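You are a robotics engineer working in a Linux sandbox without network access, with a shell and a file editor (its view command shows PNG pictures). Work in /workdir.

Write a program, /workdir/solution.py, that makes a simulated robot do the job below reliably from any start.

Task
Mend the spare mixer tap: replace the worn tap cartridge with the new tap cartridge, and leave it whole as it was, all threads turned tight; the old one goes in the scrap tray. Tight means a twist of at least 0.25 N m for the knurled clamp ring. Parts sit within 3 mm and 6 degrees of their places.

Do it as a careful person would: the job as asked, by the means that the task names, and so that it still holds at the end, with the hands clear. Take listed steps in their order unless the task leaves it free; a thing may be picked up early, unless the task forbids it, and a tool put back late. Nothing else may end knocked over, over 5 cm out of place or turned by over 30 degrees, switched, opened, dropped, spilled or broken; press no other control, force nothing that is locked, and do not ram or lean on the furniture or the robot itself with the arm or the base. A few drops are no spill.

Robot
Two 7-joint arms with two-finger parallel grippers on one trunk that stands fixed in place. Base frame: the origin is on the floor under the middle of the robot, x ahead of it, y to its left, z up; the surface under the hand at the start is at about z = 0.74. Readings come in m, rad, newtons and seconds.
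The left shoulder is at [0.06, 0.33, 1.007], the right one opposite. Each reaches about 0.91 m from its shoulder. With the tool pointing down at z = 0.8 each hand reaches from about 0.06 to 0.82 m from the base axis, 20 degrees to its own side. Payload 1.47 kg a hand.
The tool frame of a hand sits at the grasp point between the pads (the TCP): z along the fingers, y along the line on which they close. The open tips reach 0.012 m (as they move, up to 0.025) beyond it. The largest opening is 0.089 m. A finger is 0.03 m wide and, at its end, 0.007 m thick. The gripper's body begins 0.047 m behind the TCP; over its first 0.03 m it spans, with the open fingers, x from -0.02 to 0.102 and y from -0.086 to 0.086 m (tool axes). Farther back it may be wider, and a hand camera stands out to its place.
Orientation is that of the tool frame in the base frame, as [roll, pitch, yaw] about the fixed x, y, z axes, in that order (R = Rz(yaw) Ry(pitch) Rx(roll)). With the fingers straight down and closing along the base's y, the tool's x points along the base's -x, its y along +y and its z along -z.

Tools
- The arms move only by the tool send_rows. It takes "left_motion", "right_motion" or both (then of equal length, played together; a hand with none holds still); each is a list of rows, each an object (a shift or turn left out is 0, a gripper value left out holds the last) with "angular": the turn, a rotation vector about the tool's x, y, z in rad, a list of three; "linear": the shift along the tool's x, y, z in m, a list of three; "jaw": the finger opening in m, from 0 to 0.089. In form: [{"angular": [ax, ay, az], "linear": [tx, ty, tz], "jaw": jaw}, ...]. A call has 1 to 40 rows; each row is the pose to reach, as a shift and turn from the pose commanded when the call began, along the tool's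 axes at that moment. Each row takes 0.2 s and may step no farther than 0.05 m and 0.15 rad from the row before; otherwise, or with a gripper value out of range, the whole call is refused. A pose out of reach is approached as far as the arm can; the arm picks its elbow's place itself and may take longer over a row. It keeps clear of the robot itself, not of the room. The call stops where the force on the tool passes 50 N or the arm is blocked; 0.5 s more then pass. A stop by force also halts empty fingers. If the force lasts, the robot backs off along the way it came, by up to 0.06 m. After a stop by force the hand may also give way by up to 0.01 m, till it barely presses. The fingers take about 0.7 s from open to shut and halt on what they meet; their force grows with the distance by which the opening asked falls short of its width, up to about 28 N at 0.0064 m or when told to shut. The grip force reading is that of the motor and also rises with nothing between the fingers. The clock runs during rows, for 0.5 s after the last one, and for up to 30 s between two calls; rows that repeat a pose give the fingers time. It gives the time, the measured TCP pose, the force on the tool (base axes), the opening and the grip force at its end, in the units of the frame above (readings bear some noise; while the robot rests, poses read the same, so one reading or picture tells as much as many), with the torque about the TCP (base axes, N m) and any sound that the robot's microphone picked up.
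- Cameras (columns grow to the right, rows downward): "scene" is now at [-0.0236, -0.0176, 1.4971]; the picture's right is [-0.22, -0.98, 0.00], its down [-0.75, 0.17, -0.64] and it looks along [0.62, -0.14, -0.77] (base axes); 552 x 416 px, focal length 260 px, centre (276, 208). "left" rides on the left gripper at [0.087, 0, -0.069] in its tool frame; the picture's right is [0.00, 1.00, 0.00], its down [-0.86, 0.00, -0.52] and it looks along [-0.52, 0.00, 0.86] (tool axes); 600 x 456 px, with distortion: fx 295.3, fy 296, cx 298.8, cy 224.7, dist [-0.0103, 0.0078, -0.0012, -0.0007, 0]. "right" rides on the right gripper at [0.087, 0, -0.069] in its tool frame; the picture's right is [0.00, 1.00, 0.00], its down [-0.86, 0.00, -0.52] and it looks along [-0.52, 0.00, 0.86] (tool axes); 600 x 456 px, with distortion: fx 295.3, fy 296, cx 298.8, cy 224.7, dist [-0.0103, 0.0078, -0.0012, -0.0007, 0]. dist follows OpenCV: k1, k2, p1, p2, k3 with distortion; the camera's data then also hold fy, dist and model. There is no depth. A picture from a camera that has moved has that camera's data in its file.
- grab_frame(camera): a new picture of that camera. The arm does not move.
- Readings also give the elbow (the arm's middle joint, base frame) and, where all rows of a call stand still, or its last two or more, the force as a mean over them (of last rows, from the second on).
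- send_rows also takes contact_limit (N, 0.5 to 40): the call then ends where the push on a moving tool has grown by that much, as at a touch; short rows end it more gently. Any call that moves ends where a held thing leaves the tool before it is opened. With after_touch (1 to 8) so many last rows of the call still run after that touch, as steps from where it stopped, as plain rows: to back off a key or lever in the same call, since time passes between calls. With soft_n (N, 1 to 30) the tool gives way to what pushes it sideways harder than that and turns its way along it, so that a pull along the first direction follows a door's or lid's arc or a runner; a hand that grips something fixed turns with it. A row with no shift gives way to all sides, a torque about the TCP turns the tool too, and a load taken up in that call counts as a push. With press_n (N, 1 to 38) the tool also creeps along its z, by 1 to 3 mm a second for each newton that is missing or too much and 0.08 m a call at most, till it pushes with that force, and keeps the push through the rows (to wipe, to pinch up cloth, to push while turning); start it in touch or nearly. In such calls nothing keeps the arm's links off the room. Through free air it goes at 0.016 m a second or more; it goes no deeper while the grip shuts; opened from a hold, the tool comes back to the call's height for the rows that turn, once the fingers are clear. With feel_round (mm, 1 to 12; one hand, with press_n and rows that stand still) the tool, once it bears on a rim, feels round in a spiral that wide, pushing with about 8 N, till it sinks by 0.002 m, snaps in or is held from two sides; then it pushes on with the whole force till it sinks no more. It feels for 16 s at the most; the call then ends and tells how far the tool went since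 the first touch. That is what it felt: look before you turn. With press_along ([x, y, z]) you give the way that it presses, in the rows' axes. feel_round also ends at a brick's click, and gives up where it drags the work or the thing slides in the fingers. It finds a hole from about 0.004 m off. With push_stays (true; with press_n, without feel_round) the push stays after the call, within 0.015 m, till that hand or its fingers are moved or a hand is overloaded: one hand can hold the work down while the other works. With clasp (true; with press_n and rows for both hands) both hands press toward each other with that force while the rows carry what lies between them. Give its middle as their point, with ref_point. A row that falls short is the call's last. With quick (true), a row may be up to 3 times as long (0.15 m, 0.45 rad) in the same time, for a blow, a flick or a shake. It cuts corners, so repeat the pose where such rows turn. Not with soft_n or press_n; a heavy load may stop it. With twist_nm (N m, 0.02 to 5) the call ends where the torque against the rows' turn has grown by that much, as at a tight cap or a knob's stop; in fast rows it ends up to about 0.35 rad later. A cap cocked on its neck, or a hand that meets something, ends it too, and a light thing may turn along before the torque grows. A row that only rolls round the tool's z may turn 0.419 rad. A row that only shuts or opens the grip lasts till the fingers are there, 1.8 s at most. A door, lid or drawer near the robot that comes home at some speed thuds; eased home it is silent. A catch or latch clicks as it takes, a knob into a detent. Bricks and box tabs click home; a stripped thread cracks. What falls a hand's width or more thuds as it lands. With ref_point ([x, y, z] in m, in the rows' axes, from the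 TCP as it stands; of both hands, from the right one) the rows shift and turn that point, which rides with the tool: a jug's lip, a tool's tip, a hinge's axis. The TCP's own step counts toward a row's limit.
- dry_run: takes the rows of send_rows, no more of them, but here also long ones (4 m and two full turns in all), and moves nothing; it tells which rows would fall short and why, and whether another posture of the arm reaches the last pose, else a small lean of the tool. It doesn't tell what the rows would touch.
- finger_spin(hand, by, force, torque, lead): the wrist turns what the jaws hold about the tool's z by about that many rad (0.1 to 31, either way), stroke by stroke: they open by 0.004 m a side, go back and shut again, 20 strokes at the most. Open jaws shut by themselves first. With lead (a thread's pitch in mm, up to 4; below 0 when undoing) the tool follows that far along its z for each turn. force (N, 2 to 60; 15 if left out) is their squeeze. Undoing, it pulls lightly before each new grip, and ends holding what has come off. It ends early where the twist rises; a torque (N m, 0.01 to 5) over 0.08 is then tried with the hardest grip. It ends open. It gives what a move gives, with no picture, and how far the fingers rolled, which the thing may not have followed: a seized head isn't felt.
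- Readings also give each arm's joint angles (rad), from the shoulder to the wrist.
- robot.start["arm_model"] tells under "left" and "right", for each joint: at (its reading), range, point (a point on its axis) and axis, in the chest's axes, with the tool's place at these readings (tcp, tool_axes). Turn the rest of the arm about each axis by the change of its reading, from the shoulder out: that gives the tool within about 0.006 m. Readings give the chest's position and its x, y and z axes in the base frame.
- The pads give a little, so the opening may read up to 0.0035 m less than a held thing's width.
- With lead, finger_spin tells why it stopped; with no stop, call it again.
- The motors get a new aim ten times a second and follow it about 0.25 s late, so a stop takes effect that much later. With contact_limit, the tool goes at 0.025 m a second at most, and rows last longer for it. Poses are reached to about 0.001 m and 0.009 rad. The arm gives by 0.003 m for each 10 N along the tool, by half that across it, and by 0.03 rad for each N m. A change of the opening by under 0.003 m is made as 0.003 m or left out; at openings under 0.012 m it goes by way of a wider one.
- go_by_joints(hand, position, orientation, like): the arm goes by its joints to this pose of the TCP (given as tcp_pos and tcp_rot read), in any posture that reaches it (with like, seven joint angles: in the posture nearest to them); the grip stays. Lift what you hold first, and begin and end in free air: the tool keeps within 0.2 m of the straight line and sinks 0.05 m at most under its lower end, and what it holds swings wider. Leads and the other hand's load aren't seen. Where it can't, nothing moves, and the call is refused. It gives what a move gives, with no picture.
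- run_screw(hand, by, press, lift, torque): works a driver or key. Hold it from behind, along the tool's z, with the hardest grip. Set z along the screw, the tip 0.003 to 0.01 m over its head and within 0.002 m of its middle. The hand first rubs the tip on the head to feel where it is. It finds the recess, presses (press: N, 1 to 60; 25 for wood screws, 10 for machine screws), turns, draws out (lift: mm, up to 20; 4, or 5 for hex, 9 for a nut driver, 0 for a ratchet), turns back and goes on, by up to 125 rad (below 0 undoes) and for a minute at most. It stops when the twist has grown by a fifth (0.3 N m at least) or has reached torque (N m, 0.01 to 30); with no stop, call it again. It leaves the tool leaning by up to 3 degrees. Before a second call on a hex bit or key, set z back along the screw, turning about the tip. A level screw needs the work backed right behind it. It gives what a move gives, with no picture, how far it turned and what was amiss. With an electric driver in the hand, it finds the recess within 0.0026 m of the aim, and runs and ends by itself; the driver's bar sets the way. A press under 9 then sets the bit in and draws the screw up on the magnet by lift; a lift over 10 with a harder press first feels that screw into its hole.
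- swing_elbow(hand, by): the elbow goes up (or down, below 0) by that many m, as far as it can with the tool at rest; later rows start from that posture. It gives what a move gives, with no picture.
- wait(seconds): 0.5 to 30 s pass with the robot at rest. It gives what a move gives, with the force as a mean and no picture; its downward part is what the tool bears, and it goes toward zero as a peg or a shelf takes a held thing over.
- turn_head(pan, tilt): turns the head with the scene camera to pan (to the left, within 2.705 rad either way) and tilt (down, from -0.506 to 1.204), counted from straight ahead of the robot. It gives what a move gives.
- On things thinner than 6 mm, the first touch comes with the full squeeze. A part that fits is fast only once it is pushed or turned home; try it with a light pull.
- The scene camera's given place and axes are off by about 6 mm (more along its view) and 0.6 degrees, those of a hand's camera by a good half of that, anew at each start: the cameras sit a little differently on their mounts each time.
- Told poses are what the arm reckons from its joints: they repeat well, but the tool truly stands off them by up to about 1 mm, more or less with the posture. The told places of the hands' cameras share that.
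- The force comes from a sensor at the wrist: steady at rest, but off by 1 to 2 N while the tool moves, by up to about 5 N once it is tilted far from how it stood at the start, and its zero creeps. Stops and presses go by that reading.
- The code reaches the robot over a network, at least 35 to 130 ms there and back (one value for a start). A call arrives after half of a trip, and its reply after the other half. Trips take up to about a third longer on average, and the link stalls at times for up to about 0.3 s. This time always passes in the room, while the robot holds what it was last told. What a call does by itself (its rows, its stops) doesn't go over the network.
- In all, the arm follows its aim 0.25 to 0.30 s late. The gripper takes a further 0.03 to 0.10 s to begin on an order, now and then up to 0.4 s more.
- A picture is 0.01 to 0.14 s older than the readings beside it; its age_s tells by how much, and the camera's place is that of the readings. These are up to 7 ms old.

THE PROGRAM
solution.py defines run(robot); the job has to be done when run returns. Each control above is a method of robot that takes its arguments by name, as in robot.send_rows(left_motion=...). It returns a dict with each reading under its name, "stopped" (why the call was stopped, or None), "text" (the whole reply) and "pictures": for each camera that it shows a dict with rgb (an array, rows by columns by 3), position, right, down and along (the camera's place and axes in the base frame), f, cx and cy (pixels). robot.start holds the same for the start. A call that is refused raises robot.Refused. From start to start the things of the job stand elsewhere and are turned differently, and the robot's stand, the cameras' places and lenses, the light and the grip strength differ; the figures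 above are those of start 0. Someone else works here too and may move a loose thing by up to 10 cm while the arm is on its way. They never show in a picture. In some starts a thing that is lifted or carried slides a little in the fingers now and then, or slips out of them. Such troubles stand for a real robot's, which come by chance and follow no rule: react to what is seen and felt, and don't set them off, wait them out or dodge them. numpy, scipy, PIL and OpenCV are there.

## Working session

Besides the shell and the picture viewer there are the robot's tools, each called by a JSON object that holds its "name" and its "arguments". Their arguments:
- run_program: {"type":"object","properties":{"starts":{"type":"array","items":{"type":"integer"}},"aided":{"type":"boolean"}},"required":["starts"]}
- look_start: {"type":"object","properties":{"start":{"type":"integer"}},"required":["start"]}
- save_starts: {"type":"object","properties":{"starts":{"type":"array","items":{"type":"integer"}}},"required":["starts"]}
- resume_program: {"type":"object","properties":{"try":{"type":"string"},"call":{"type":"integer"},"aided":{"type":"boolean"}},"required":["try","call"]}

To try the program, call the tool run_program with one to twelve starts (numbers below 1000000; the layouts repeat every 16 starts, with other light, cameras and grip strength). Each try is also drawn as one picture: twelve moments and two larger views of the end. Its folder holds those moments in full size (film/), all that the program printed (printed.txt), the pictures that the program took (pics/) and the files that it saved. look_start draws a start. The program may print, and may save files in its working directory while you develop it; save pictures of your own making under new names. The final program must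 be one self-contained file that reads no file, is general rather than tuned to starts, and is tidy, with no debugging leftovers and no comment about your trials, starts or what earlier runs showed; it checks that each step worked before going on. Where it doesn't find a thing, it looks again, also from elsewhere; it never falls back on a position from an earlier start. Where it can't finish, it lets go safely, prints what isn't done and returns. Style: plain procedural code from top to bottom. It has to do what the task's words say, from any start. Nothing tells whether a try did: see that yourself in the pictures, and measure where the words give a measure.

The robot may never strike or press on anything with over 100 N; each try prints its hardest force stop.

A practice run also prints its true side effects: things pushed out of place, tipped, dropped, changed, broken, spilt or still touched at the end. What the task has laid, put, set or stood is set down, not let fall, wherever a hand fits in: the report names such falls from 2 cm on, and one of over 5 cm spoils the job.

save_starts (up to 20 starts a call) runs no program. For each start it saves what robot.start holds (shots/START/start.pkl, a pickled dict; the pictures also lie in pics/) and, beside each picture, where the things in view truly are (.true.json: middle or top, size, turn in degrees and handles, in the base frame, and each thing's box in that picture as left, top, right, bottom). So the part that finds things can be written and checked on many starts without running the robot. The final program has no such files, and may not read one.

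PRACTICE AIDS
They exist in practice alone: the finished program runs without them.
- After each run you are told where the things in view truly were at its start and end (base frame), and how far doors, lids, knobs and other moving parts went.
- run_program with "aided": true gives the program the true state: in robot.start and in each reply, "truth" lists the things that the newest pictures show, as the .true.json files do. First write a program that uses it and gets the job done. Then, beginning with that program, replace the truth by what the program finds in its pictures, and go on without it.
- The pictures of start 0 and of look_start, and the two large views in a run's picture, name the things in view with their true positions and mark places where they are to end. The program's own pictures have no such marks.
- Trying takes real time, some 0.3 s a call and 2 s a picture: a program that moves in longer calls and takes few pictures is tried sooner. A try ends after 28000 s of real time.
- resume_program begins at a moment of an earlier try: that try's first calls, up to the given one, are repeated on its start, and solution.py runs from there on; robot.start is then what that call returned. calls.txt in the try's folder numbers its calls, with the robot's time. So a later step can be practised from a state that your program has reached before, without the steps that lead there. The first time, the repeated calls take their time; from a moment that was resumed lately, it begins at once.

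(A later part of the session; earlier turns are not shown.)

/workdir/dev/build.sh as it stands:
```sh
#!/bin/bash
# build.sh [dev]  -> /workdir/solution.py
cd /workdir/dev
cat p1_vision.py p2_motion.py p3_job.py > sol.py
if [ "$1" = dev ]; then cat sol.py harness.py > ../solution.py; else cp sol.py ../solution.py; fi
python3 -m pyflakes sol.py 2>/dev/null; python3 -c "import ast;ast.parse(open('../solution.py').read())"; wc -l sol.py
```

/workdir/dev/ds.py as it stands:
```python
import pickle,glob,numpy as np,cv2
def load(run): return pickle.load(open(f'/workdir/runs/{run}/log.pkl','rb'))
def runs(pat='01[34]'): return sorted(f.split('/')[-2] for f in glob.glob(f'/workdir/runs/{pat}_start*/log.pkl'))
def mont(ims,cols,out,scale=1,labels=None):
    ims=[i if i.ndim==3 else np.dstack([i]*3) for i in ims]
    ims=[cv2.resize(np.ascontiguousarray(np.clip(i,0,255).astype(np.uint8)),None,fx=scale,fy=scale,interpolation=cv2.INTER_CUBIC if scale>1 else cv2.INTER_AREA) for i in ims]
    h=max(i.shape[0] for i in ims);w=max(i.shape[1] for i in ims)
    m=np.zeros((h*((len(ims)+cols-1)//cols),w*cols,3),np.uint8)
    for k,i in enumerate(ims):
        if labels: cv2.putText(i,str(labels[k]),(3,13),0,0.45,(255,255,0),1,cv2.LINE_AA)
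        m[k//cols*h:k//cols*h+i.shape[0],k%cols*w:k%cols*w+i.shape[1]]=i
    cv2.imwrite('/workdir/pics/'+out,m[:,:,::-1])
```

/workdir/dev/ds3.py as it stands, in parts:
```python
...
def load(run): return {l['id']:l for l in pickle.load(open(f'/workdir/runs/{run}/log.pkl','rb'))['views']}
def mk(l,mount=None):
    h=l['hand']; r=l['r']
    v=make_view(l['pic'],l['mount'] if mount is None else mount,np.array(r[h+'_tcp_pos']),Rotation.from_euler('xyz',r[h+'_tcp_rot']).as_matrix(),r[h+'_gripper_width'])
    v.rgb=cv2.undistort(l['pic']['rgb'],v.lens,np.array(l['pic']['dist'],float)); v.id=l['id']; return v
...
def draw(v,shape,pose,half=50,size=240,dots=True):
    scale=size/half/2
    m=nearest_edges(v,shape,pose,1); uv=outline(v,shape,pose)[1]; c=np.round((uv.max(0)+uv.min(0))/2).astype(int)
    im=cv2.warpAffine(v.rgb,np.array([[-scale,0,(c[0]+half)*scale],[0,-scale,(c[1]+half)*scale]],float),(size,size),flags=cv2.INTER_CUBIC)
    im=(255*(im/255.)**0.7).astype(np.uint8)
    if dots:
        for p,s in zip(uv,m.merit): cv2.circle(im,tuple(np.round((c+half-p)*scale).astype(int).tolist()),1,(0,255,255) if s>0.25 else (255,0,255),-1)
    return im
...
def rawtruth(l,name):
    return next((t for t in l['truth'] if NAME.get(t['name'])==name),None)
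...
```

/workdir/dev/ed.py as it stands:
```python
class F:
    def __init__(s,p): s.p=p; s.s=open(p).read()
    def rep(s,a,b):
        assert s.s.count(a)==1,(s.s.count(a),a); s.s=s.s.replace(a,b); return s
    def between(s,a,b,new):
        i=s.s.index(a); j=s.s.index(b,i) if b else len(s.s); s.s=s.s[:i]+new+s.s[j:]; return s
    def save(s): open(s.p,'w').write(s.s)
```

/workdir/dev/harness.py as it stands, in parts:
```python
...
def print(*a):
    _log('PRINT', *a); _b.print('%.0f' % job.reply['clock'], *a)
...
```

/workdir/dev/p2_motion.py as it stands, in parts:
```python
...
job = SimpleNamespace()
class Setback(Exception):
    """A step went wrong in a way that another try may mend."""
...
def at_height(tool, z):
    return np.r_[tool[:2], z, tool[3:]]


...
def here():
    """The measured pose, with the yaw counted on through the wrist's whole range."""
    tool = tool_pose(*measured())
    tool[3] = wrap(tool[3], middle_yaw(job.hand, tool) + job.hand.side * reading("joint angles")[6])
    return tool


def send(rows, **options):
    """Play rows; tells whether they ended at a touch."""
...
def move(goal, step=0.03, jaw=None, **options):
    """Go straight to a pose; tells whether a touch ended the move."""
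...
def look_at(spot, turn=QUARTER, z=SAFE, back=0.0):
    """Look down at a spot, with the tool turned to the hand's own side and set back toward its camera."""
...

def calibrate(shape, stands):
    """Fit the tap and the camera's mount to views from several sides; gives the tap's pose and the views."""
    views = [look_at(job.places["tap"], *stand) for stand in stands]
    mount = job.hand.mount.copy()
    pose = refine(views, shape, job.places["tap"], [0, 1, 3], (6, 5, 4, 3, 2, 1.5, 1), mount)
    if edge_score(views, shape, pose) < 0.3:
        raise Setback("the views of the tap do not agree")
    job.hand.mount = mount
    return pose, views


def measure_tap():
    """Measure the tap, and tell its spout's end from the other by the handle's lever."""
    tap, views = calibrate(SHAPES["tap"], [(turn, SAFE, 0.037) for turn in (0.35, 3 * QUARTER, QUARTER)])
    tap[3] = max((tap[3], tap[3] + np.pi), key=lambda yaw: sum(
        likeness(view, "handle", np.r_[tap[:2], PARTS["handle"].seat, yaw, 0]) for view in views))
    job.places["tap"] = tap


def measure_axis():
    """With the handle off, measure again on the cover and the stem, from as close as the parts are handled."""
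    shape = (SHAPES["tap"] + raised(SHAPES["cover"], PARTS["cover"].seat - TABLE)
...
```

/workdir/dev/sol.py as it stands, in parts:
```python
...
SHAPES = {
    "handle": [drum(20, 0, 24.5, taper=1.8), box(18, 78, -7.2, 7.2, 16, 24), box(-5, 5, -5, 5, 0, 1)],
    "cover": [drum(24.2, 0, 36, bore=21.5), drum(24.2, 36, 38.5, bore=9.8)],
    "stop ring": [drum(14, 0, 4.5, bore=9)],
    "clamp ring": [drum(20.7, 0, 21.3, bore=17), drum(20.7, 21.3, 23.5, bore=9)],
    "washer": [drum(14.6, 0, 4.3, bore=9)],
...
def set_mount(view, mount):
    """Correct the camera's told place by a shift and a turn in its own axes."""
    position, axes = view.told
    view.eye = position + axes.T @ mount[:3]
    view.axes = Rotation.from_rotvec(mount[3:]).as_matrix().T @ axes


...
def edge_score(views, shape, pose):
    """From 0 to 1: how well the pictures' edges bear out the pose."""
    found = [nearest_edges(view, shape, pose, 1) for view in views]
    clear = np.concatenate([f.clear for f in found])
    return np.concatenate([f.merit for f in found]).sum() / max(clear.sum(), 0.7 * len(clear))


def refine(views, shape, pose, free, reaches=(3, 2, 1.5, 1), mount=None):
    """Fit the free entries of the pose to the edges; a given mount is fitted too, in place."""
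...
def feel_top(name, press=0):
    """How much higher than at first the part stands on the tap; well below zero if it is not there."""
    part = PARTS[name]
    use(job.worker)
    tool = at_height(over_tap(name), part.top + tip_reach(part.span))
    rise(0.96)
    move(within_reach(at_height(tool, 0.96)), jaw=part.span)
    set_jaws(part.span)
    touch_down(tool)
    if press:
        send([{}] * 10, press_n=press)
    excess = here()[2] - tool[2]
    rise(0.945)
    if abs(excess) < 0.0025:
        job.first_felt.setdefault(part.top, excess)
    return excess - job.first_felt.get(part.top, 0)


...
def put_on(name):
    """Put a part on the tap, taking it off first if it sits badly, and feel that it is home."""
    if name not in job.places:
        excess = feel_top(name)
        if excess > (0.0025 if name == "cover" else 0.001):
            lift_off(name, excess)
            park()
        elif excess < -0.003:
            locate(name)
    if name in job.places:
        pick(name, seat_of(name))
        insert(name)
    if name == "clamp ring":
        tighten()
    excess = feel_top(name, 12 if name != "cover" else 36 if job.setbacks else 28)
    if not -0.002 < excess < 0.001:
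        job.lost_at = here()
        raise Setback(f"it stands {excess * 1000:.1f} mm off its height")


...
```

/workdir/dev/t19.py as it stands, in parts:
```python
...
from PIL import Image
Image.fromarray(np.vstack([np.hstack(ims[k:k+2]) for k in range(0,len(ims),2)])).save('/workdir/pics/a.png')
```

```bash
cd /workdir/dev; grep -h -B1 -A2 "press {'press_n': \(28\|36\)" /workdir/runs/02[78]*/log.txt | grep -v "move\|^--" | cut -c1-140 | paste - - - | sed 's/  */ /g' | cut -c1-200; cat > t21.py <<'E'
from ds3 import *
from PIL import Image
L=load('028_start50'); ims=[]
views=[mk(L[i],np.zeros(6)) for i in (3,4,5)]
tap=L[3]['places']['tap']; print(tap)
true=np.r_[0.65,0.12,0.74,np.pi/2,0]
for pose in (tap,true):
    ims.append(np.hstack([draw(v,SHAPES['tap'],pose,130,400) for v in views]))
Image.fromarray(np.vstack(ims)).save('/workdir/pics/a.png')
for start in (tap,true):
    for v in views: set_mount(v,np.zeros(6))
    m=np.zeros(6); p=start
    for reach in (6,5,4,3,2,1.5,1):
        p=refine(views,SHAPES['tap'],p,[0,1,3],(reach,),m); print(reach,np.round(p[[0,1]]*1000,1),np.round(np.degrees(p[3]),1),np.round(m*1000,1),round(edge_score(views,SHAPES['tap'],p),2))
E
OMP_NUM_THREADS=1 python3 t21.py; grep -h "calibrate" /workdir/runs/02[78]*/log.txt | sed 's/.*mount/mount/' | cut -c1-70 | paste - - 
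```

```text
845 #342 >> heard: snap	845 #342 press {'press_n': 28} [0.6505, -0.0268, 0.8989] [-5.9, -3.2, 27.1]	848 #343 >> stopped in row 4 (right hand): the held thing left the tool; the commanded pose is now t
810 #350 >> heard: snap	810 #350 press {'press_n': 28} [0.6522, -0.0282, 0.8989] [-7.9, -4.2, 27.7]	813 #351 >> stopped in row 4 (right hand): the held thing left the tool; the commanded pose is now t
775 #323 >> heard: snap	775 #323 press {'press_n': 28} [0.649, -0.0294, 0.8981] [-12.3, -6.1, 28.0]	779 #324 feel_top cover 28 -> -0.0001 
864 #364 >> heard: snap	864 #364 press {'press_n': 28} [0.6018, 0.0695, 0.8986] [-4.6, 3.8, 27.5]	867 #365 >> stopped in row 4 (left hand): the held thing left the tool; the commanded pose is now the 
981 #425 >> heard: snap	981 #425 press {'press_n': 28} [0.6021, -0.0787, 0.8985] [-8.5, -7.1, 27.9]	984 #426 >> stopped in row 4 (right hand): the held thing left the tool; the commanded pose is now t
929 #375 >> heard: snap	929 #375 press {'press_n': 28} [0.6029, -0.0284, 0.8991] [-7.5, -4.8, 27.7]	934 #376 feel_top cover 28 -> -0.0001 
749 #323 >> heard: snap	749 #323 press {'press_n': 28} [0.603, -0.081, 0.8973] [-4.1, -4.1, 25.5]	752 #324 >> stopped in row 4 (right hand): the held thing left the tool; the commanded pose is now the
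986 #394 >> heard: snap	986 #394 press {'press_n': 28} [0.6011, 0.0198, 0.8984] [-9.1, 6.9, 27.2]	991 #395 feel_top cover 28 -> -0.0005 
809 #340 >> heard: snap	809 #340 press {'press_n': 28} [0.6015, -0.0304, 0.8982] [-8.5, -6.9, 28.2]	814 #341 feel_top cover 28 -> -0.0001 
784 #326 >> heard: snap	784 #326 press {'press_n': 28} [0.6011, -0.0803, 0.8984] [-10.7, -5.3, 28.5]	788 #327 feel_top cover 28 -> -0.0001 
836 #345 >> heard: snap | stopped in row 10 (right hand): the force on the tool passed its limit at 50 N (the readings are from after the	836 #345 press {'press_n': 28} [0.6029, -0.0784, 0.8993] [0.4,
858 #356 touch_down [599.8 -79.8 898.7 -89 0] -> 0.0000 	858 #357 press {'press_n': 36} [0.6028, -0.0782, 0.8981] [-9.9, -5.5, 34.7]	861 #358 >> stopped in row 4 (right hand): the held thing left the 
804 #333 >> heard: snap	804 #333 press {'press_n': 28} [0.5997, -0.0774, 0.8974] [-12.4, -6.0, 27.9]	808 #334 feel_top cover 28 -> -0.0002 
964 #394 >> heard: snap	964 #394 press {'press_n': 36} [0.5999, 0.0204, 0.8977] [-15.1, 11.4, 35.7]	968 #395 feel_top cover 36 -> -0.0003 
1128 #470 >> heard: snap	1128 #470 press {'press_n': 36} [0.6532, -0.0304, 0.8953] [-7.0, -4.9, 29.9]	1132 #471 >> stopped in row 1 (right hand): the held thing left the tool; the commanded pose is no
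1151 #483 touch_down [650.6 -31.0 898.7 -90 0] -> -0.0004 	1151 #484 press {'press_n': 36} [0.6504, -0.0303, 0.8981] [-15.0, -8.2, 35.8]	1155 #485 feel_top cover 36 -> -0.0004 
787 #329 >> heard: snap	787 #329 press {'press_n': 28} [0.6509, -0.0293, 0.8987] [-7.2, -5.7, 27.7]	790 #330 >> stopped in row 4 (right hand): the held thing left the tool; the commanded pose is now t
891 #369 >> heard: snap	891 #369 press {'press_n': 36} [0.7002, 0.1197, 0.8985] [-15.1, 5.8, 35.4]	895 #370 feel_top cover 36 -> -0.0006 
799 #327 >> heard: snap	799 #327 press {'press_n': 28} [0.6022, 0.0694, 0.898] [-6.2, 4.2, 27.0]	802 #328 >> stopped in row 4 (left hand): the held thing left the tool; the commanded pose is now the m
774 #323 >> heard: snap	774 #323 press {'press_n': 28} [0.6013, -0.0786, 0.8987] [-9.0, -5.3, 27.8]	779 #324 feel_top cover 28 -> 0.0001 
[0.64330947 0.11646656 0.74       1.57713237 0.        ]
6 [645.4 117.8] 88.7 [-1.8  9.3  0.8 29.2  5.6  3.4] 0.23
5 [646.4 118.6] 89.1 [-8.6 16.   1.  48.5 29.4  4.5] 0.27
4 [646.8 119. ] 89.4 [-11.1  16.9   1.5  51.7  38.3   6. ] 0.29
3 [647. 119.] 89.6 [-11.5  17.5   1.4  53.1  39.5   7. ] 0.29
2 [647. 119.] 89.8 [-12.   18.    1.2  54.3  40.3   7.7] 0.3
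1.5 [646.9 118.9] 89.9 [-12.3  19.6   1.2  58.9  40.6   8.1] 0.3
1 [647.  118.8] 90.0 [-12.5  19.9   1.1  59.6  41.4   8.5] 0.31
6 [650.1 119.9] 90.2 [-2.9 -0.  -5.9 -9.  18.   1.7] 0.45
5 [650.2 120.1] 90.3 [ -1.8  -0.4  -7.2 -12.8  15.9  -0.3] 0.49
4 [650.2 120.1] 90.4 [ -0.   -0.5  -7.6 -13.8  10.4  -2.5] 0.49
3 [650.2 120.1] 90.4 [  0.8  -0.6  -7.7 -14.1   8.   -4.2] 0.49
2 [650.1 120.1] 90.5 [  0.8  -0.6  -7.7 -14.4   7.7  -4.3] 0.49
1.5 [650.1 120.1] 90.5 [  0.9  -0.7  -7.7 -14.6   7.6  -4.4] 0.49
1 [650.1 120.1] 90.5 [  0.9  -0.6  -7.7 -14.7   7.6  -4.5] 0.49
mount [-1.8 -4.5 11.4 -0.3  0.   0.2] score 0.53 	mount [-0.6 -2.4 11.9  6.9 -5.1  5.2] score 0.53 
mount [  0.1  -4.4  -6.7 -18.    0.   -0.1] score 0.52 	mount [-1.3  0.4 -5.8 -1.5  3.2  4.3] score 0.55 
mount [  3.8  -4.4  -1.5 -14.   -0.2  -0.4] score 0.52 	mount [ 2.8 -0.5 -1.  -0.2  3.7 -2.6] score 0.53 
mount [-0.3 -0.3 -1.4 -6.8 -0.   0. ] score 0.49 	mount [  0.2   1.   -1.7  -2.6   0.  -10.1] score 0.54 
mount [-0.3  2.3  1.5 -7.  13.8  0.2] score 0.50 	mount [ 1.2  5.6  1.7  4.1  8.6 -0. ] score 0.55 
mount [  0.1  -3.5   1.7 -13.9 -15.   -0. ] score 0.51 	mount [-1.7  1.   2.1  1.3 -8.6 -7.3] score 0.52 
mount [-4.6 -0.1  6.1  0.   0.2  0.2] score 0.49 	mount [-4.3  1.   6.3  3.6  0.7 -4.8] score 0.51 
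mount [  1.3  -2.4  -2.9 -10.1   0.4   0.1] score 0.53 	mount [ 0.9  2.  -2.8  4.   0.   3.9] score 0.54 
mount [  0.2  -3.5  -7.4 -15.2   8.6  -0. ] score 0.48 	mount [-1.1  0.3 -7.1 -3.6 12.3  4.6] score 0.53 
mount [ -0.6  -4.6  -1.2 -11.8   0.4   0.4] score 0.53 	mount [-0.3 -0.9 -1.3 -0.8 -0.8  4.1] score 0.51 
mount [-0.7 -4.1  8.5 -4.5 -0.2  6.2] score 0.51 	mount [-1.3 -0.2  7.6  5.9  3.5 -1.2] score 0.53 (1.5s)
mount [ -0.   -3.8  -3.  -10.6  -6.9  -0.1] score 0.50 	mount [-1.6 -1.8 -3.6 -4.5  0.1 -9.7] score 0.51 
mount [ -0.1  -5.8  -1.  -12.6  -1.9   0. ] score 0.50 	mount [ 0.5 -1.  -1.8  2.9 -6.   0.9] score 0.52 
mount [-0.8  4.3  1.9 -0.4 16.3  0.1] score 0.49 	mount [ 1.4  5.7  1.9  4.8  9.  -0.2] score 0.55 
mount [  0.9  -1.8   0.6 -10.2  -0.1  29.3] score 0.50 	mount [-0.4  0.9  2.4  1.8  6.7  3.5] score 0.54 
mount [ -0.2  -6.7  -1.6 -12.9  -6.1   0.3] score 0.54 	mount [-1.5 -0.6 -1.1  8.1 -1.9 -2. ] score 0.56 (1.5s)
mount [-3.7 -4.4  3.9 -0.5 15.5 -0.1] score 0.47 	mount [-0.2 -2.6  4.1  5.4  4.5 -0.3] score 0.51 
mount [-19.5  23.    0.9  67.9  66.3   0. ] score 0.31 	mount [-0.1 -3.2 -0.  -6.9 11.3  0. ] score 0.49 
mount [ 2.7 -0.6 -1.2 -0.4  1.1  0.3] score 0.54 	mount [ 0.3 -1.2  3.   0.1  1.1  0.2] score 0.50 
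mount [ 0.1  0.8  2.8  6.8  1.8 -1.5] score 0.51 	
```

View /workdir/pics/a.png

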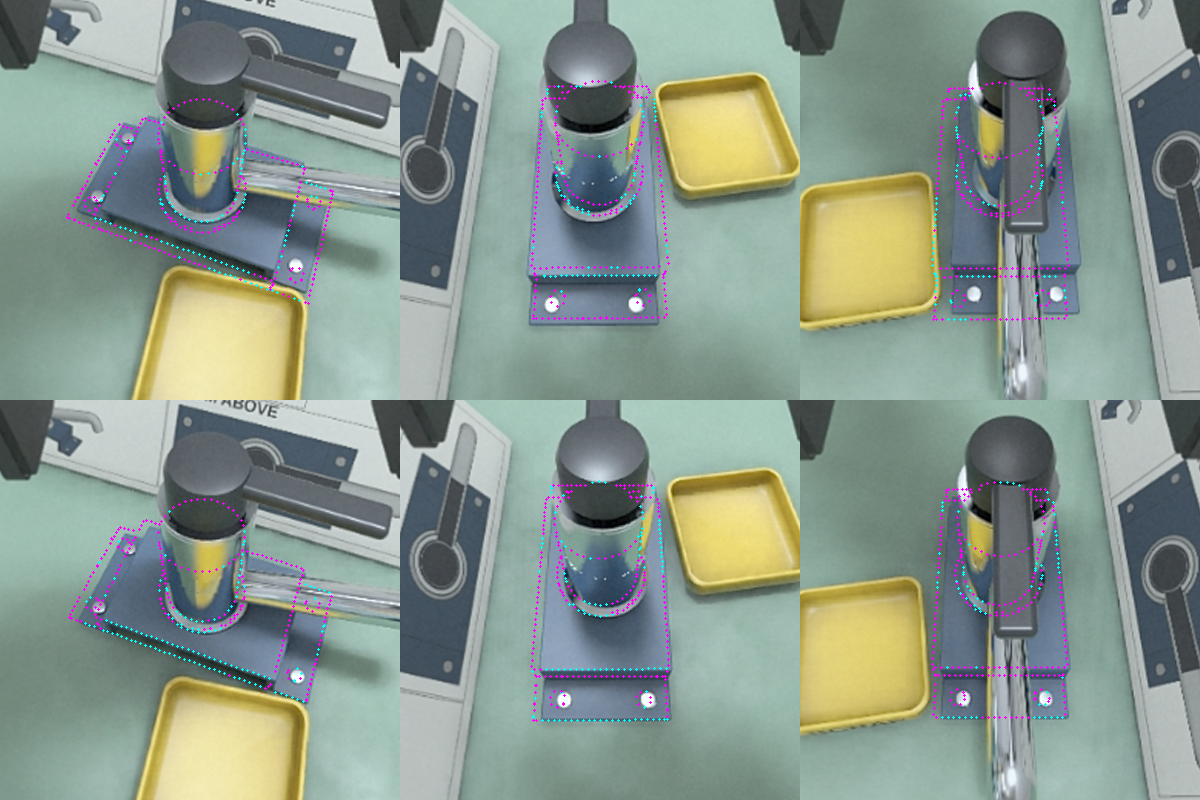

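```bash
cd /workdir/dev; grep -h -o "heard: [a-z, ]*" /workdir/runs/02[78]*/log.txt | sort | uniq -c; cat > edit7.py <<'E'
from ed import F
F('p2_motion.py').between('def calibrate','def measure_tap','''def calibrate(shape, stands):
    """Fit the tap and the camera's mount to views from several sides; gives the tap's pose and the views."""
    views, fits = [look_at(job.places["tap"], *stand) for stand in stands], []
    for offset in product((0, -0.007, 0.007), repeat=2):
        mount = job.hand.mount.copy()
        for view in views:
            set_mount(view, mount)
        pose = refine(views, shape, job.places["tap"] + [*offset, 0, 0, 0], [0, 1, 3], (6, 5, 4, 3, 2, 1.5, 1), mount)
        fits.append((edge_score(views, shape, pose), pose, mount))
        if fits[-1][0] > 0.47:
            break
    score, pose, mount = max(fits, key=lambda fit: fit[0])
    if score < 0.35:
        raise Setback("the views of the tap do not agree")
    job.hand.mount = mount
    for view in views:
        set_mount(view, mount)
    return pose, views


''').save()
F('p3_job.py').rep('''    if press:
        send([{}] * 10, press_n=press)
''','''    if press:
        move(at_height(tool, here()[2] - 0.02), 0.001, contact_limit=press)
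''').rep('''feel_top(name, 12 if name != "cover" else 36 if job.setbacks else 28)''','''feel_top(name, 32 if name == "cover" else 15)''').save()
E
python3 edit7.py; ./build.sh dev; cat > t22.py <<'E'
from ds3 import *
import sol,time
rng=np.random.default_rng(int(sys.argv[1]))
for d in sorted(glob.glob('/workdir/runs/02[78]*')+glob.glob('/workdir/runs/016*'))[int(sys.argv[1])::2]:
    run=d.split('/')[-1]; L=load(run); ids=[i for i in L if len(L[i]['places'])==1][:3]
    views=[mk(L[i],np.zeros(6)) for i in ids]; tap=L[ids[0]]['places']['tap']
    t=next(rawtruth(L[i],'cover') for i in L if rawtruth(L[i],'cover')); out=[]
    for k in range(3):
        a=rng.uniform(0,6.3); job.places={'tap':tap+np.r_[0.006*(k>0)*np.array([np.cos(a),np.sin(a)]),0,0,0]}; job.hand=SimpleNamespace(mount=np.zeros(6))
        it=iter(views); sol.look_at=lambda *a: next(it); t0=time.time()
        try: p,_=calibrate(SHAPES['tap'],[()]*3); out.append('%s %.2f %.0fs'%(np.round((p[:2]-t['centre'][:2])*1000,1),edge_score(views,SHAPES['tap'],p),time.time()-t0))
        except Setback: out.append('FAIL')
    print(run,np.round((tap[:2]-t['centre'][:2])*1000,1),*out,sep=' | ')
E
(OMP_NUM_THREADS=1 python3 t22.py 0 > o0.txt & OMP_NUM_THREADS=1 python3 t22.py 1 > o1.txt; wait); cat o0.txt o1.txt
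```

```text
     19 heard: pop
     17 heard: snap
      1 heard: snap 
      4 heard: thud 
1176 sol.py
016_start21 | [ 0.7 -1.3] | [0.3 1.1] 0.49 0s | [0.3 1.1] 0.49 0s | [0.3 1.1] 0.49 0s
016_start25 | [-4.3 -3.2] | [0.4 0.3] 0.49 0s | [0.4 0.3] 0.49 0s | [0.4 0.3] 0.49 0s
016_start29 | [-0.7  0.8] | [0.7 0.4] 0.51 0s | [0.7 0.4] 0.51 0s | [0.7 0.4] 0.51 0s
016_start34 | [-6.5 -1.3] | [-0.4  0.5] 0.46 4s | [-0.4  0.5] 0.46 5s | [-0.4  0.5] 0.46 4s
016_start36 | [-3.6 -4.5] | [-0.1 -1. ] 0.50 1s | [-0.1 -1. ] 0.50 1s | [-0.1 -1. ] 0.49 1s
016_start40 | [ 3.6 -2.1] | [0.7 1.3] 0.53 0s | [0.7 1.3] 0.53 2s | [0.7 1.3] 0.53 0s
027_start31 | [-0.6  1. ] | [-1.5  1.5] 0.53 0s | [-1.6  1.5] 0.53 0s | [-1.5  1.5] 0.53 0s
027_start39 | [ 5.7 -1.7] | [-0.8  0. ] 0.52 0s | [-0.8  0. ] 0.51 1s | [-0.8  0. ] 0.52 0s
027_start43 | [-5.3 -5.3] | [-0.2  0.6] 0.50 0s | [-0.2  0.6] 0.50 1s | [-0.2  0.6] 0.50 0s
027_start45 | [8.6 0.2] | [1.2 0. ] 0.49 1s | [1.1 0. ] 0.49 1s | [1.1 0. ] 0.49 0s
028_start11 | [-1.5 -2.8] | [-0.3  0.2] 0.48 0s | [-0.1  0.1] 0.47 0s | [-0.3  0.2] 0.48 0s
028_start26 | [ 9.3 -6.4] | [ 0.4 -1. ] 0.51 1s | [ 0.4 -1. ] 0.51 0s | [ 0.4 -1. ] 0.51 0s
028_start30 | [-3.7 -1.8] | [0.3 1.4] 0.50 0s | [0.3 1.4] 0.50 0s | [0.3 1.4] 0.50 0s
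028_start47 | [ 1.9 -6.2] | [ 0.7 -1.4] 0.50 0s | [ 0.7 -1.4] 0.49 0s | [ 0.7 -1.4] 0.50 0s
028_start49 | [ 8.1 -3.1] | [-0.  -0.6] 0.47 1s | [-0.  -0.6] 0.48 0s | [-0.  -0.6] 0.48 0s
028_start51 | [-1.7 -4.6] | [-0.5  0. ] 0.49 0s | [-0.5  0. ] 0.49 0s | [-0.6 -0.4] 0.49 0s
016_start23 | [-2.9  4. ] | [0.7 0. ] 0.53 0s | [0.7 0. ] 0.53 0s | [0.7 0. ] 0.53 0s
016_start27 | [-5.9  3.4] | [-0.2 -0.3] 0.50 0s | [-0.1 -0.1] 0.50 1s | [-0.1 -0.1] 0.50 1s
016_start33 | [-0.   8.8] | [-0. -0.] 0.49 0s | [-0. -0.] 0.49 1s | [-0. -0.] 0.49 0s
016_start35 | [-1.7  1.1] | [0.1 0.8] 0.51 0s | [0.1 0.8] 0.51 0s | [0.1 0.8] 0.51 1s
016_start38 | [ 7.  -0.2] | [0.1 0.1] 0.50 0s | [0.1 0.1] 0.50 1s | [0.1 0.1] 0.50 0s
016_start42 | [4.7 1.4] | [-0.6  2.5] 0.50 1s | [-0.6  2.5] 0.50 1s | [-0.6  2.5] 0.50 0s
027_start37 | [ 2.4 -0.8] | [0.4 1.2] 0.52 0s | [0.4 1.1] 0.52 0s | [0.4 1.2] 0.52 1s
027_start41 | [-4.8  0.4] | [0.  0.5] 0.49 0s | [0.  0.5] 0.49 1s | [0.  0.5] 0.49 0s
027_start44 | [-3.   0.6] | [0.5 0.6] 0.51 0s | [0.5 0.6] 0.51 0s | [0.5 0.6] 0.51 0s
027_start46 | [0.5 2.5] | [ 0.3 -0.6] 0.53 0s | [ 0.3 -0.6] 0.53 0s | [ 0.3 -0.6] 0.53 0s
028_start13 | [-1.  -3.8] | [ 0.2 -1.4] 0.53 0s | [ 0.2 -1.4] 0.53 0s | [ 0.2 -1.4] 0.53 1s
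028_start28 | [7.8 3.1] | [-0.   0.1] 0.50 1s | [-0.   0.1] 0.50 1s | [-0.   0.1] 0.50 2s
028_start43 | [-5.3 -5.3] | [0.1 0.7] 0.49 0s | [0.4 0.5] 0.50 2s | [0.1 0.7] 0.49 1s
028_start48 | [3.6 3.5] | [-0.6  0.3] 0.54 0s | [-0.6  0.3] 0.54 0s | [-0.6  0.3] 0.54 1s
028_start50 | [-6.7 -3.5] | [ 0.3 -0.1] 0.49 2s | [0.1 0. ] 0.49 4s | [0.1 0. ] 0.50 0s
028_start52 | [-0.2 -1.8] | [-0.3  0.4] 0.50 0s | [-0.3  0.4] 0.50 0s | [-0.3  0.4] 0.50 0s
```

```bash
cd /workdir; wc -l dev/p*.py solution.py; cat dev/build.sh; cat dev/p1_vision.py
```

```text
   364 dev/p1_vision.py
   459 dev/p2_motion.py
   353 dev/p3_job.py
  1250 solution.py
  2426 total
#!/bin/bash
# build.sh [dev]  -> /workdir/solution.py
cd /workdir/dev
cat p1_vision.py p2_motion.py p3_job.py > sol.py
if [ "$1" = dev ]; then cat sol.py harness.py > ../solution.py; else cp sol.py ../solution.py; fi
python3 -m pyflakes sol.py 2>/dev/null; python3 -c "import ast;ast.parse(open('../solution.py').read())"; wc -l sol.py
"""Replace the cartridge of the spare mixer tap.

The hand cameras find each thing by fitting the outline of a simple solid model to the picture.
One hand takes the parts off and parks them on the table, swaps the cartridge and puts the parts
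back in reverse order. Every step is checked by sight or touch and repeated where it failed.

Lengths are in metres and angles in radians, except where a table says millimetres.
The pose of a thing is [x, y, z, yaw, roll] of the middle of its foot; roll is 0 when it stands.
"""
from contextlib import suppress
from itertools import product
from types import SimpleNamespace

import cv2
import numpy as np
from scipy.optimize import least_squares
from scipy.spatial import cKDTree
from scipy.spatial.transform import Rotation

TABLE = 0.74
QUARTER = np.pi / 2


# ---------------------------------------------------------------- models

def drum(radius, low, high, bore=0, taper=0, x=0, y=0):
    """An upright cylinder or tube, given in millimetres."""
    return "drum", np.array([x, y, radius, bore, low, high, taper]) / 1000


def box(x0, x1, y0, y1, z0, z1):
    """A block, given in millimetres."""
    return "box", np.array([x0, y0, z0, x1, y1, z1]) / 1000


def raised(shape, height):
    """The same solids, higher up."""
    return [(kind, a + height * np.array([0, 0, 1, 0, 0, 1] if kind == "box" else [0, 0, 0, 0, 1, 1, 0]))
            for kind, a in shape]


CARTRIDGE = [drum(12.6, 0, 36), drum(8.1, 36, 56.5), box(-4.7, 4.7, -4.7, 4.7, 56.5, 73.5),
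             box(12, 16.3, -2.5, 2.5, 14, 25)]
PLATE = [box(-60.2, 60.2, -40.5, 40.5, 0, 22.7), box(-85, -60, -40.5, 40.5, 0, 1.5),
         box(60, 85, -40.5, 40.5, 0, 1.5)]
RIVETS = [drum(4.5, 1.5, 3.8, x=x, y=y) for x in (-73.6, 73.6) for y in (-26.3, 26.3)]
SHAPES = {
    "handle": [drum(20, 0, 24.5, taper=1.8), box(18, 78, -7.2, 7.2, 16, 24), box(-5, 5, -5, 5, 0, 1)],
    "cover": [drum(24.2, 0, 36, bore=21.5), drum(24.2, 36, 38.5, bore=9.8)],
    "stop ring": [drum(14, 0, 4.5, bore=9)],
    "clamp ring": [drum(20.7, 0, 21.3, bore=17), drum(20.7, 21.3, 23.5, bore=9)],
    "washer": [drum(14.6, 0, 4.3, bore=9)],
    "worn cartridge": CARTRIDGE,
    "new cartridge": CARTRIDGE,
    "tray": [box(-45, 45, -45, 45, 0, 22)],
    "tap": PLATE + RIVETS + [drum(28.3, 22.7, 28), drum(23.1, 28, 95)],
}
BULKS = {
    **SHAPES,
    "tap": PLATE + [drum(25, 0, 134), drum(8, 134, 160), box(20, 70, -9, 9, 48, 83), box(70, 128, -9, 9, 65, 97),
                    drum(9, 58, 85, x=138)],
    "tray": [box(-45, 45, -45, 45, 0, 4), box(-45, -41, -45, 45, 0, 22), box(41, 45, -45, 45, 0, 22),
             box(-45, 45, -45, -41, 0, 22), box(-45, 45, 41, 45, 0, 22)],
}

# width: what the jaws meet. hold: how far above the foot the finger tips grip. seat and top: the heights
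# of foot and top on the tap. span: the opening with which the finger tips land on that top.
PARTS = {
    "handle": SimpleNamespace(width=0.040, hold=0.005, seat=0.874, top=0.901, span=0.020),
    "cover": SimpleNamespace(width=0.048, hold=0.013, seat=0.835, top=0.874, span=0.030),
    "stop ring": SimpleNamespace(width=0.027, hold=0.001, seat=0.863, top=0.869, span=0.021),
    "clamp ring": SimpleNamespace(width=0.041, hold=0.004, seat=0.839, top=0.863, span=0.031),
    "washer": SimpleNamespace(width=0.0285, hold=0.001, seat=0.855, top=0.860, span=0.021),
    "worn cartridge": SimpleNamespace(width=0.009, hold=0.060, seat=0.819, top=0.893, span=0.0),
    "new cartridge": SimpleNamespace(width=0.009, hold=0.060, seat=0.819, top=0.893, span=0.0),
}

# The rolls, in degrees, at which a thing may come to rest. The flat rings are alike on both sides.
FLAT = ("stop ring", "washer")
ROLLS = {"handle": (0, 90, 180, 270), "cover": (0, 90, 180), "stop ring": (0, 55), "clamp ring": (0, 90, 180),
         "washer": (0, 55), "worn cartridge": (0, 90), "new cartridge": (0, 90), "tray": (0,)}

# Ranges of log(red / green), log(blue / green) and log(brightness), counted from the table's.
COLOURS = {
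    "table": [(-0.10, 0.07), (-0.12, 0.08), (-1.3, 1.0)],
    "silver": [(0.08, 0.30), (0.04, 0.26), (-0.6, 2.0)],
    "black": [(0.06, 0.28), (0.04, 0.26), (-3.0, -0.15)],
    "red": [(0.42, 2.0), (-0.12, 0.26), (-3.0, 2.0)],
    "yellow": [(0.08, 0.60), (-3.0, -0.2), (-3.0, 2.0)],
    "glare": [(0.05, 0.30), (-0.3, 0.2), (0.4, 2.0)],
    "brown": [(0.21, 0.55), (-0.45, 0.03), (-3.0, 0.2)],
    "blue": [(-1.0, -0.06), (0.38, 2.0), (-3.0, 2.0)],
    "slate": [(-0.14, 0.10), (0.20, 0.44), (-1.5, 0.3)],
}
PAINT = {"handle": ["black"], "cover": ["silver"], "stop ring": ["red"], "clamp ring": ["yellow", "glare"],
         "washer": ["silver"], "worn cartridge": ["brown"], "new cartridge": ["blue"], "tray": ["yellow"],
         "tap": ["slate"]}


def axes_of(pose):
    return Rotation.from_euler("ZX", pose[3:5]).as_matrix()


def placed(points, pose):
    return points @ axes_of(pose).T + pose[:3]


def inside(shape, points, margin=-0.0003):
    """Which of the points, given in the thing's own frame, lie within it."""
    hit = np.zeros(points.shape[:-1], bool)
    for kind, a in shape:
        if kind == "box":
            hit |= ((points > a[:3] - margin) & (points < a[3:] + margin)).all(-1)
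        else:
            r, z = np.hypot(points[..., 0] - a[0], points[..., 1] - a[1]), points[..., 2]
            wall = (r < a[2] - a[6] * (z - a[4]) / (a[5] - a[4]) + margin) & ((r > a[3] - margin) | (a[3] == 0))
            hit |= wall & (z > a[4] - margin) & (z < a[5] + margin)
    return hit


def edges_of(shape, eye, step):
    """Points along the edges and the flanks that could show from the eye, and their tangents."""
    points, tangents, circles = [], [], []

    def line(a, b):
        n = int(np.linalg.norm(b - a) / step) + 1
        points.append(a + (np.arange(n)[:, None] + 0.5) / n * (b - a))
        tangents.append(np.tile((b - a) / np.linalg.norm(b - a), (n, 1)))

    for kind, a in shape:
        if kind == "box":
            for k, i, j in ((0, 1, 2), (1, 2, 0), (2, 0, 1)):
                for di, dj in ((0, 0), (0, 3), (3, 0), (3, 3)):
                    ends = np.array([a[:3], a[3:]])
                    ends[:, i], ends[:, j] = a[i + di], a[j + dj]
                    line(*ends)
            continue
        circles += [(*a[:2], r, z) for r, z in ((a[2], a[4]), (a[2] - a[6], a[5]), (a[3], a[4]), (a[3], a[5]))]
        to_eye = eye[:2] - a[:2]
        for side in (-1, 1):
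            t = np.arctan2(to_eye[1], to_eye[0]) + side * np.arccos(a[2] / max(a[2], np.linalg.norm(to_eye)))
            out = np.array([np.cos(t), np.sin(t)])
            line(np.r_[a[:2] + a[2] * out, a[4]], np.r_[a[:2] + (a[2] - a[6]) * out, a[5]])
    for x, y, r, z in circles:
        is_flush_joint = circles.count((x, y, r, z)) > 1
        t = np.linspace(0, 2 * np.pi, 0 if is_flush_joint else int(2 * np.pi * r / step), endpoint=False)
        points.append(np.c_[x + r * np.cos(t), y + r * np.sin(t), 0 * t + z])
        tangents.append(np.c_[-np.sin(t), np.cos(t), 0 * t])
    return np.vstack(points), np.vstack(tangents)


def in_sight(shape, points, eye):
    """Which of the points the thing itself does not hide from the eye."""
    rays = (eye - points) / np.linalg.norm(eye - points, axis=1, keepdims=True)
    steps = np.r_[0.0008:0.01:0.001, 0.01:0.07:0.002, 0.07:0.16:0.006]
    return ~inside(shape, points[:, None] + steps[:, None] * rays[:, None]).any(1)


def filling(shape, step=0.003):
    """A grid of points that fills the thing."""
    rim = edges_of(shape, np.ones(3), step)[0]
    grid = np.mgrid[tuple(slice(a + 0.001, b, step) for a, b in zip(rim.min(0), rim.max(0)))].reshape(3, -1).T
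    return grid[inside(shape, grid)]


def extent(name, roll=0.0):
    """The least and the greatest x, y and z of a thing that is rolled about its foot; a key does not count."""
    points = placed(edges_of(SHAPES[name][:3], np.ones(3), 0.001)[0], np.r_[0, 0, 0, 0, roll])
    return points.min(0), points.max(0)


def tip_reach(opening):
    """How far the finger tips reach beyond the TCP; they swing on an arc."""
    return np.sqrt(0.055 ** 2 - (opening / 2 - 0.0089) ** 2) - 0.030


def finger_blocks(opening):
    y, z = opening * 500, tip_reach(opening) * 1000
    steps = ((8, 16, 0), (12, 41, 16), (23, 50, 41), (42, 65, 50))
    return [box(-16, 16, *sorted((side * y, side * (y + thick))), z - far, z - near)
            for side in (-1, 1) for thick, far, near in steps]


# ---------------------------------------------------------------- pictures

def set_mount(view, mount):
    """Correct the camera's told place by a shift and a turn in its own axes."""
    position, axes = view.told
    view.eye = position + axes.T @ mount[:3]
    view.axes = Rotation.from_rotvec(mount[3:]).as_matrix().T @ axes


def project(view, points):
    q = (points - view.eye) @ (view.lens @ view.axes).T
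    return q[..., :2] / np.maximum(q[..., 2:], 1e-3)


def unproject(view, pixels, z):
    rays = np.c_[pixels, np.ones(len(pixels))] @ np.linalg.inv(view.lens @ view.axes).T
    return view.eye + rays * (z - view.eye[2]) / np.minimum(rays[:, 2:], -1e-3)


def sample(image, pixels):
    """The image's values at an array of rows of pixels; zero outside the picture."""
    return cv2.remap(image, pixels.astype(np.float32), None, cv2.INTER_LINEAR)


def make_view(picture, mount, tcp, tool_axes, opening):
    """A hand camera's picture, prepared for fitting: its colours, its edges, what the fingers hide."""
    lens = np.array([[picture["f"], 0, picture["cx"]], [0, picture["fy"], picture["cy"]], [0, 0, 1.0]])
    told = np.array(picture["position"]), np.array([picture[k] for k in ("right", "down", "along")])
    view = SimpleNamespace(lens=lens, told=told)
    set_mount(view, mount)
    rgb = cv2.undistort(picture["rgb"], lens, np.array(picture["dist"], float))
    log = np.log(cv2.GaussianBlur(rgb.astype(np.float32), (0, 0), 0.9) + 12)

    view.clear = np.zeros(log.shape[:2], np.float32)
    view.clear[6:-6, 6:-6] = 1
    for block in finger_blocks(opening):
        corners = project(view, edges_of([block], np.ones(3), 0.002)[0] @ tool_axes.T + tcp)
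        cv2.fillConvexPoly(view.clear, cv2.convexHull(corners.astype(np.int32)), 0)
    view.clear = cv2.erode(view.clear, np.ones((5, 5)))

    tint = np.dstack([log[..., 0] - log[..., 1], log[..., 2] - log[..., 1], log.mean(2)])
    green = (tint[..., 0] + tint[..., 1] < -0.17) & (np.abs(tint[..., 0] - tint[..., 1]) < 0.25)
    if green.any():
        tint = tint - np.median(tint[green], axis=0)
    view.colour = {name: view.clear * ((tint > np.array(span)[:, 0]) & (tint < np.array(span)[:, 1])).all(2)
                   for name, span in COLOURS.items()}

    mix = log - 0.6 * log.mean(2, keepdims=True)
    gx, gy = (cv2.Sobel(mix, -1, *order) * view.clear[..., None] / 8 for order in ((1, 0), (0, 1)))
    view.slope = gx, gy
    grain = np.dstack([(gx * gx - gy * gy).sum(2), 2 * (gx * gy).sum(2)])
    view.grain = cv2.GaussianBlur(grain / ((gx * gx + gy * gy).sum(2, keepdims=True) + 0.025 ** 2), (0, 0), 1.0)
    return view


def paint_mask(view, name):
    return np.max([view.colour[colour] for colour in PAINT[name]], axis=0)


def outline(view, shape, pose):
    """The visible edge points of a thing: in its own frame, in the picture, and their normals there."""
    axes = axes_of(pose)
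    eye = axes.T @ (view.eye - pose[:3])
    points, tangents = edges_of(shape, eye, np.clip(np.linalg.norm(eye) / 90, 0.0015, 0.005))
    pixels = project(view, points @ axes.T + pose[:3])
    seen = np.flatnonzero(in_sight(shape, points, eye))
    seen = seen[np.unique((pixels[seen] / 3).round() @ [1, 1e4], return_index=True)[1]]
    points, tangents, pixels = points[seen], tangents[seen], pixels[seen]
    along = project(view, (points + 0.001 * tangents) @ axes.T + pose[:3]) - pixels
    along /= np.linalg.norm(along, axis=1, keepdims=True) + 1e-9
    return points, pixels, along[:, ::-1] * [-1, 1]


def nearest_edges(view, shape, pose, reach):
    """For each visible model point, the picture's edge within about reach pixels and how clear it is."""
    points, pixels, normals = outline(view, shape, pose)
    offsets = np.arange(-2 * reach - 1, 2 * reach + 1.01, 0.25)
    spots = pixels[:, None] + offsets[:, None] * normals[:, None]
    gx, gy = (sample(slope, spots) for slope in view.slope)
    nx, ny = normals[:, None, :1], normals[:, None, 1:]
    across = cv2.GaussianBlur(np.linalg.norm(gx * nx + gy * ny, axis=2), (7, 1), 1.5)
    net = np.maximum(across - np.linalg.norm(gx * ny - gy * nx, axis=2), 0)
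    peak = (across >= np.roll(across, 1, 1)) & (across > np.roll(across, -1, 1))
    strength = peak * net / (net + 0.02)
    merit = strength * np.exp(-0.5 * (offsets / reach) ** 2)
    best = np.arange(len(points)), merit.argmax(1)
    return SimpleNamespace(points=points, normals=normals, edges=spots[best], weight=strength[best],
                           merit=merit[best], clear=sample(view.clear, pixels[None])[0])


def edge_score(views, shape, pose):
    """From 0 to 1: how well the pictures' edges bear out the pose."""
    found = [nearest_edges(view, shape, pose, 1) for view in views]
    clear = np.concatenate([f.clear for f in found])
    return np.concatenate([f.merit for f in found]).sum() / max(clear.sum(), 0.7 * len(clear))


def refine(views, shape, pose, free, reaches=(3, 2, 1.5, 1), mount=None):
    """Fit the free entries of the pose to the edges; a given mount is fitted too, in place."""
    pose, n = np.array(pose, float), len(free)
    first_mount, spread = np.copy(mount), np.repeat([0.0015, 0.003], 3)

    def misfit(values):
        trial = pose.copy()
        trial[free] = values[:n]
        axes = axes_of(trial)
        errors = [(values[:n] - pose[free]) * 10]
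        if mount is not None:
            errors.append((values[n:] - first_mount) / spread)
        for view, f in zip(views, found):
            if mount is not None:
                set_mount(view, values[n:])
            errors.append(((project(view, f.points @ axes.T + trial[:3]) - f.edges) * f.normals).sum(1) * f.weight)
        return np.concatenate(errors)

    for reach in reaches:
        found = [nearest_edges(view, shape, pose, reach) for view in views]
        start = np.r_[pose[free], [] if mount is None else mount]
        values = least_squares(misfit, start, loss="cauchy", f_scale=0.3 * reach, x_scale="jac").x
        misfit(values)
        pose[free] = values[:n]
        if mount is not None:
            mount[:] = values[n:]
    return pose


def painted_points(name, roll):
    """Points of a thing that show its colour from any side; an upright chrome wall only mirrors the table."""
    cover = [drum(19, 3 if np.sin(roll) > 0.7 else 31, 36, bore=13)]
    points = filling(cover if name == "cover" else SHAPES[name][:1])
    return points[::len(points) // 60 + 1]


def likeness(view, name, pose, ground=None):
    """From 0 to 1: how well edges, colour and the colour of the ground around bear out the pose."""
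    shape, axes = SHAPES[name], axes_of(pose)
    fill = sample(paint_mask(view, name), project(view, placed(painted_points(name, pose[4]), pose))[None]).mean()
    score = edge_score([view], shape, pose) * min(0.2 + 1.3 * fill, 1)
    if ground:
        step = 0.003 if name in ("tap", "tray") else 0.0015
        pixels = project(view, filling(shape, step) @ axes.T + pose[:3]).round().astype(int)
        blank = np.ones(view.clear.shape, np.uint8)
        blank[np.clip(pixels[:, 1], 0, len(blank) - 1), np.clip(pixels[:, 0], 0, blank.shape[1] - 1)] = 0
        gap = cv2.distanceTransform(blank, cv2.DIST_L2, 3) * np.linalg.norm(pose[:3] - view.eye) / view.lens[0, 0]
        band = (gap > 0.0035) & (gap < 0.009) & (view.clear > 0)
        open_ground = np.maximum(view.colour[ground], view.colour["table"])[band].sum() / max(band.sum(), 1)
        score *= min(1.25 * open_ground, 1)
    return score


def search(view, name, rests, centre, radius, free, ground="table"):
    """The likeliest poses of a thing within the radius, best first. rests: its possible (z, yaw, roll)."""
    shape, mask, body = SHAPES[name], paint_mask(view, name), painted_points(name, rests[0][2])
    middle, span, tile = body.mean(0), np.ptp(body, axis=0).max(), 40
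    shifts = np.mgrid[-tile // 2:tile // 2:2, -tile // 2:tile // 2:2].reshape(2, -1).T
    found = []
    for pixel in np.mgrid[tile // 2:mask.shape[1]:tile, tile // 2:mask.shape[0]:tile].reshape(2, -1).T:
        spot = unproject(view, pixel[None], rests[0][0])[0]
        scale = np.linalg.norm(spot - view.eye) / view.lens[0, 0]
        size = int(span / scale / 2) + tile // 2
        around = mask[max(pixel[1] - size, 0):pixel[1] + size, max(pixel[0] - size, 0):pixel[0] + size]
        if np.linalg.norm(spot[:2] - centre) > radius + 0.06 + tile * scale or around.sum() * scale ** 2 < 1e-4:
            continue
        for z, yaw, roll in rests:
            axes = axes_of([0, 0, 0, yaw, roll])
            places = unproject(view, pixel + shifts, z + (axes @ middle)[2]) - axes @ middle
            pose = np.r_[places[len(shifts) // 2 + tile // 4], yaw, roll]
            fill = sample(mask, project(view, body @ axes.T + pose[:3]) + shifts[:, None]).mean(1)
            hopeful = np.flatnonzero((fill > 0.2) & (np.linalg.norm(places[:, :2] - centre, axis=1) < radius))
            if len(hopeful):
                _, pixels, n = outline(view, shape, pose)
                facing = np.c_[n[:, 0] ** 2 - n[:, 1] ** 2, 2 * n[:, 0] * n[:, 1]]
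                score = (sample(view.grain, pixels + shifts[hopeful, None]) * facing).sum(2).mean(1)
                score *= np.minimum(0.4 + fill[hopeful], 1)
                found.append((score.max(), np.r_[places[hopeful[score.argmax()]], yaw, roll]))
    kept = []
    for _, pose in sorted(found, key=lambda item: -item[0]):
        if len(kept) < 12 and sum(np.linalg.norm(pose[:2] - other[:2]) < 0.05 for other in kept) < 4:
            kept.append(pose)
    kept = [refine([view], shape, pose, free) for pose in kept]
    return sorted(((likeness(view, name, pose, ground), pose) for pose in kept), key=lambda item: -item[0])
```

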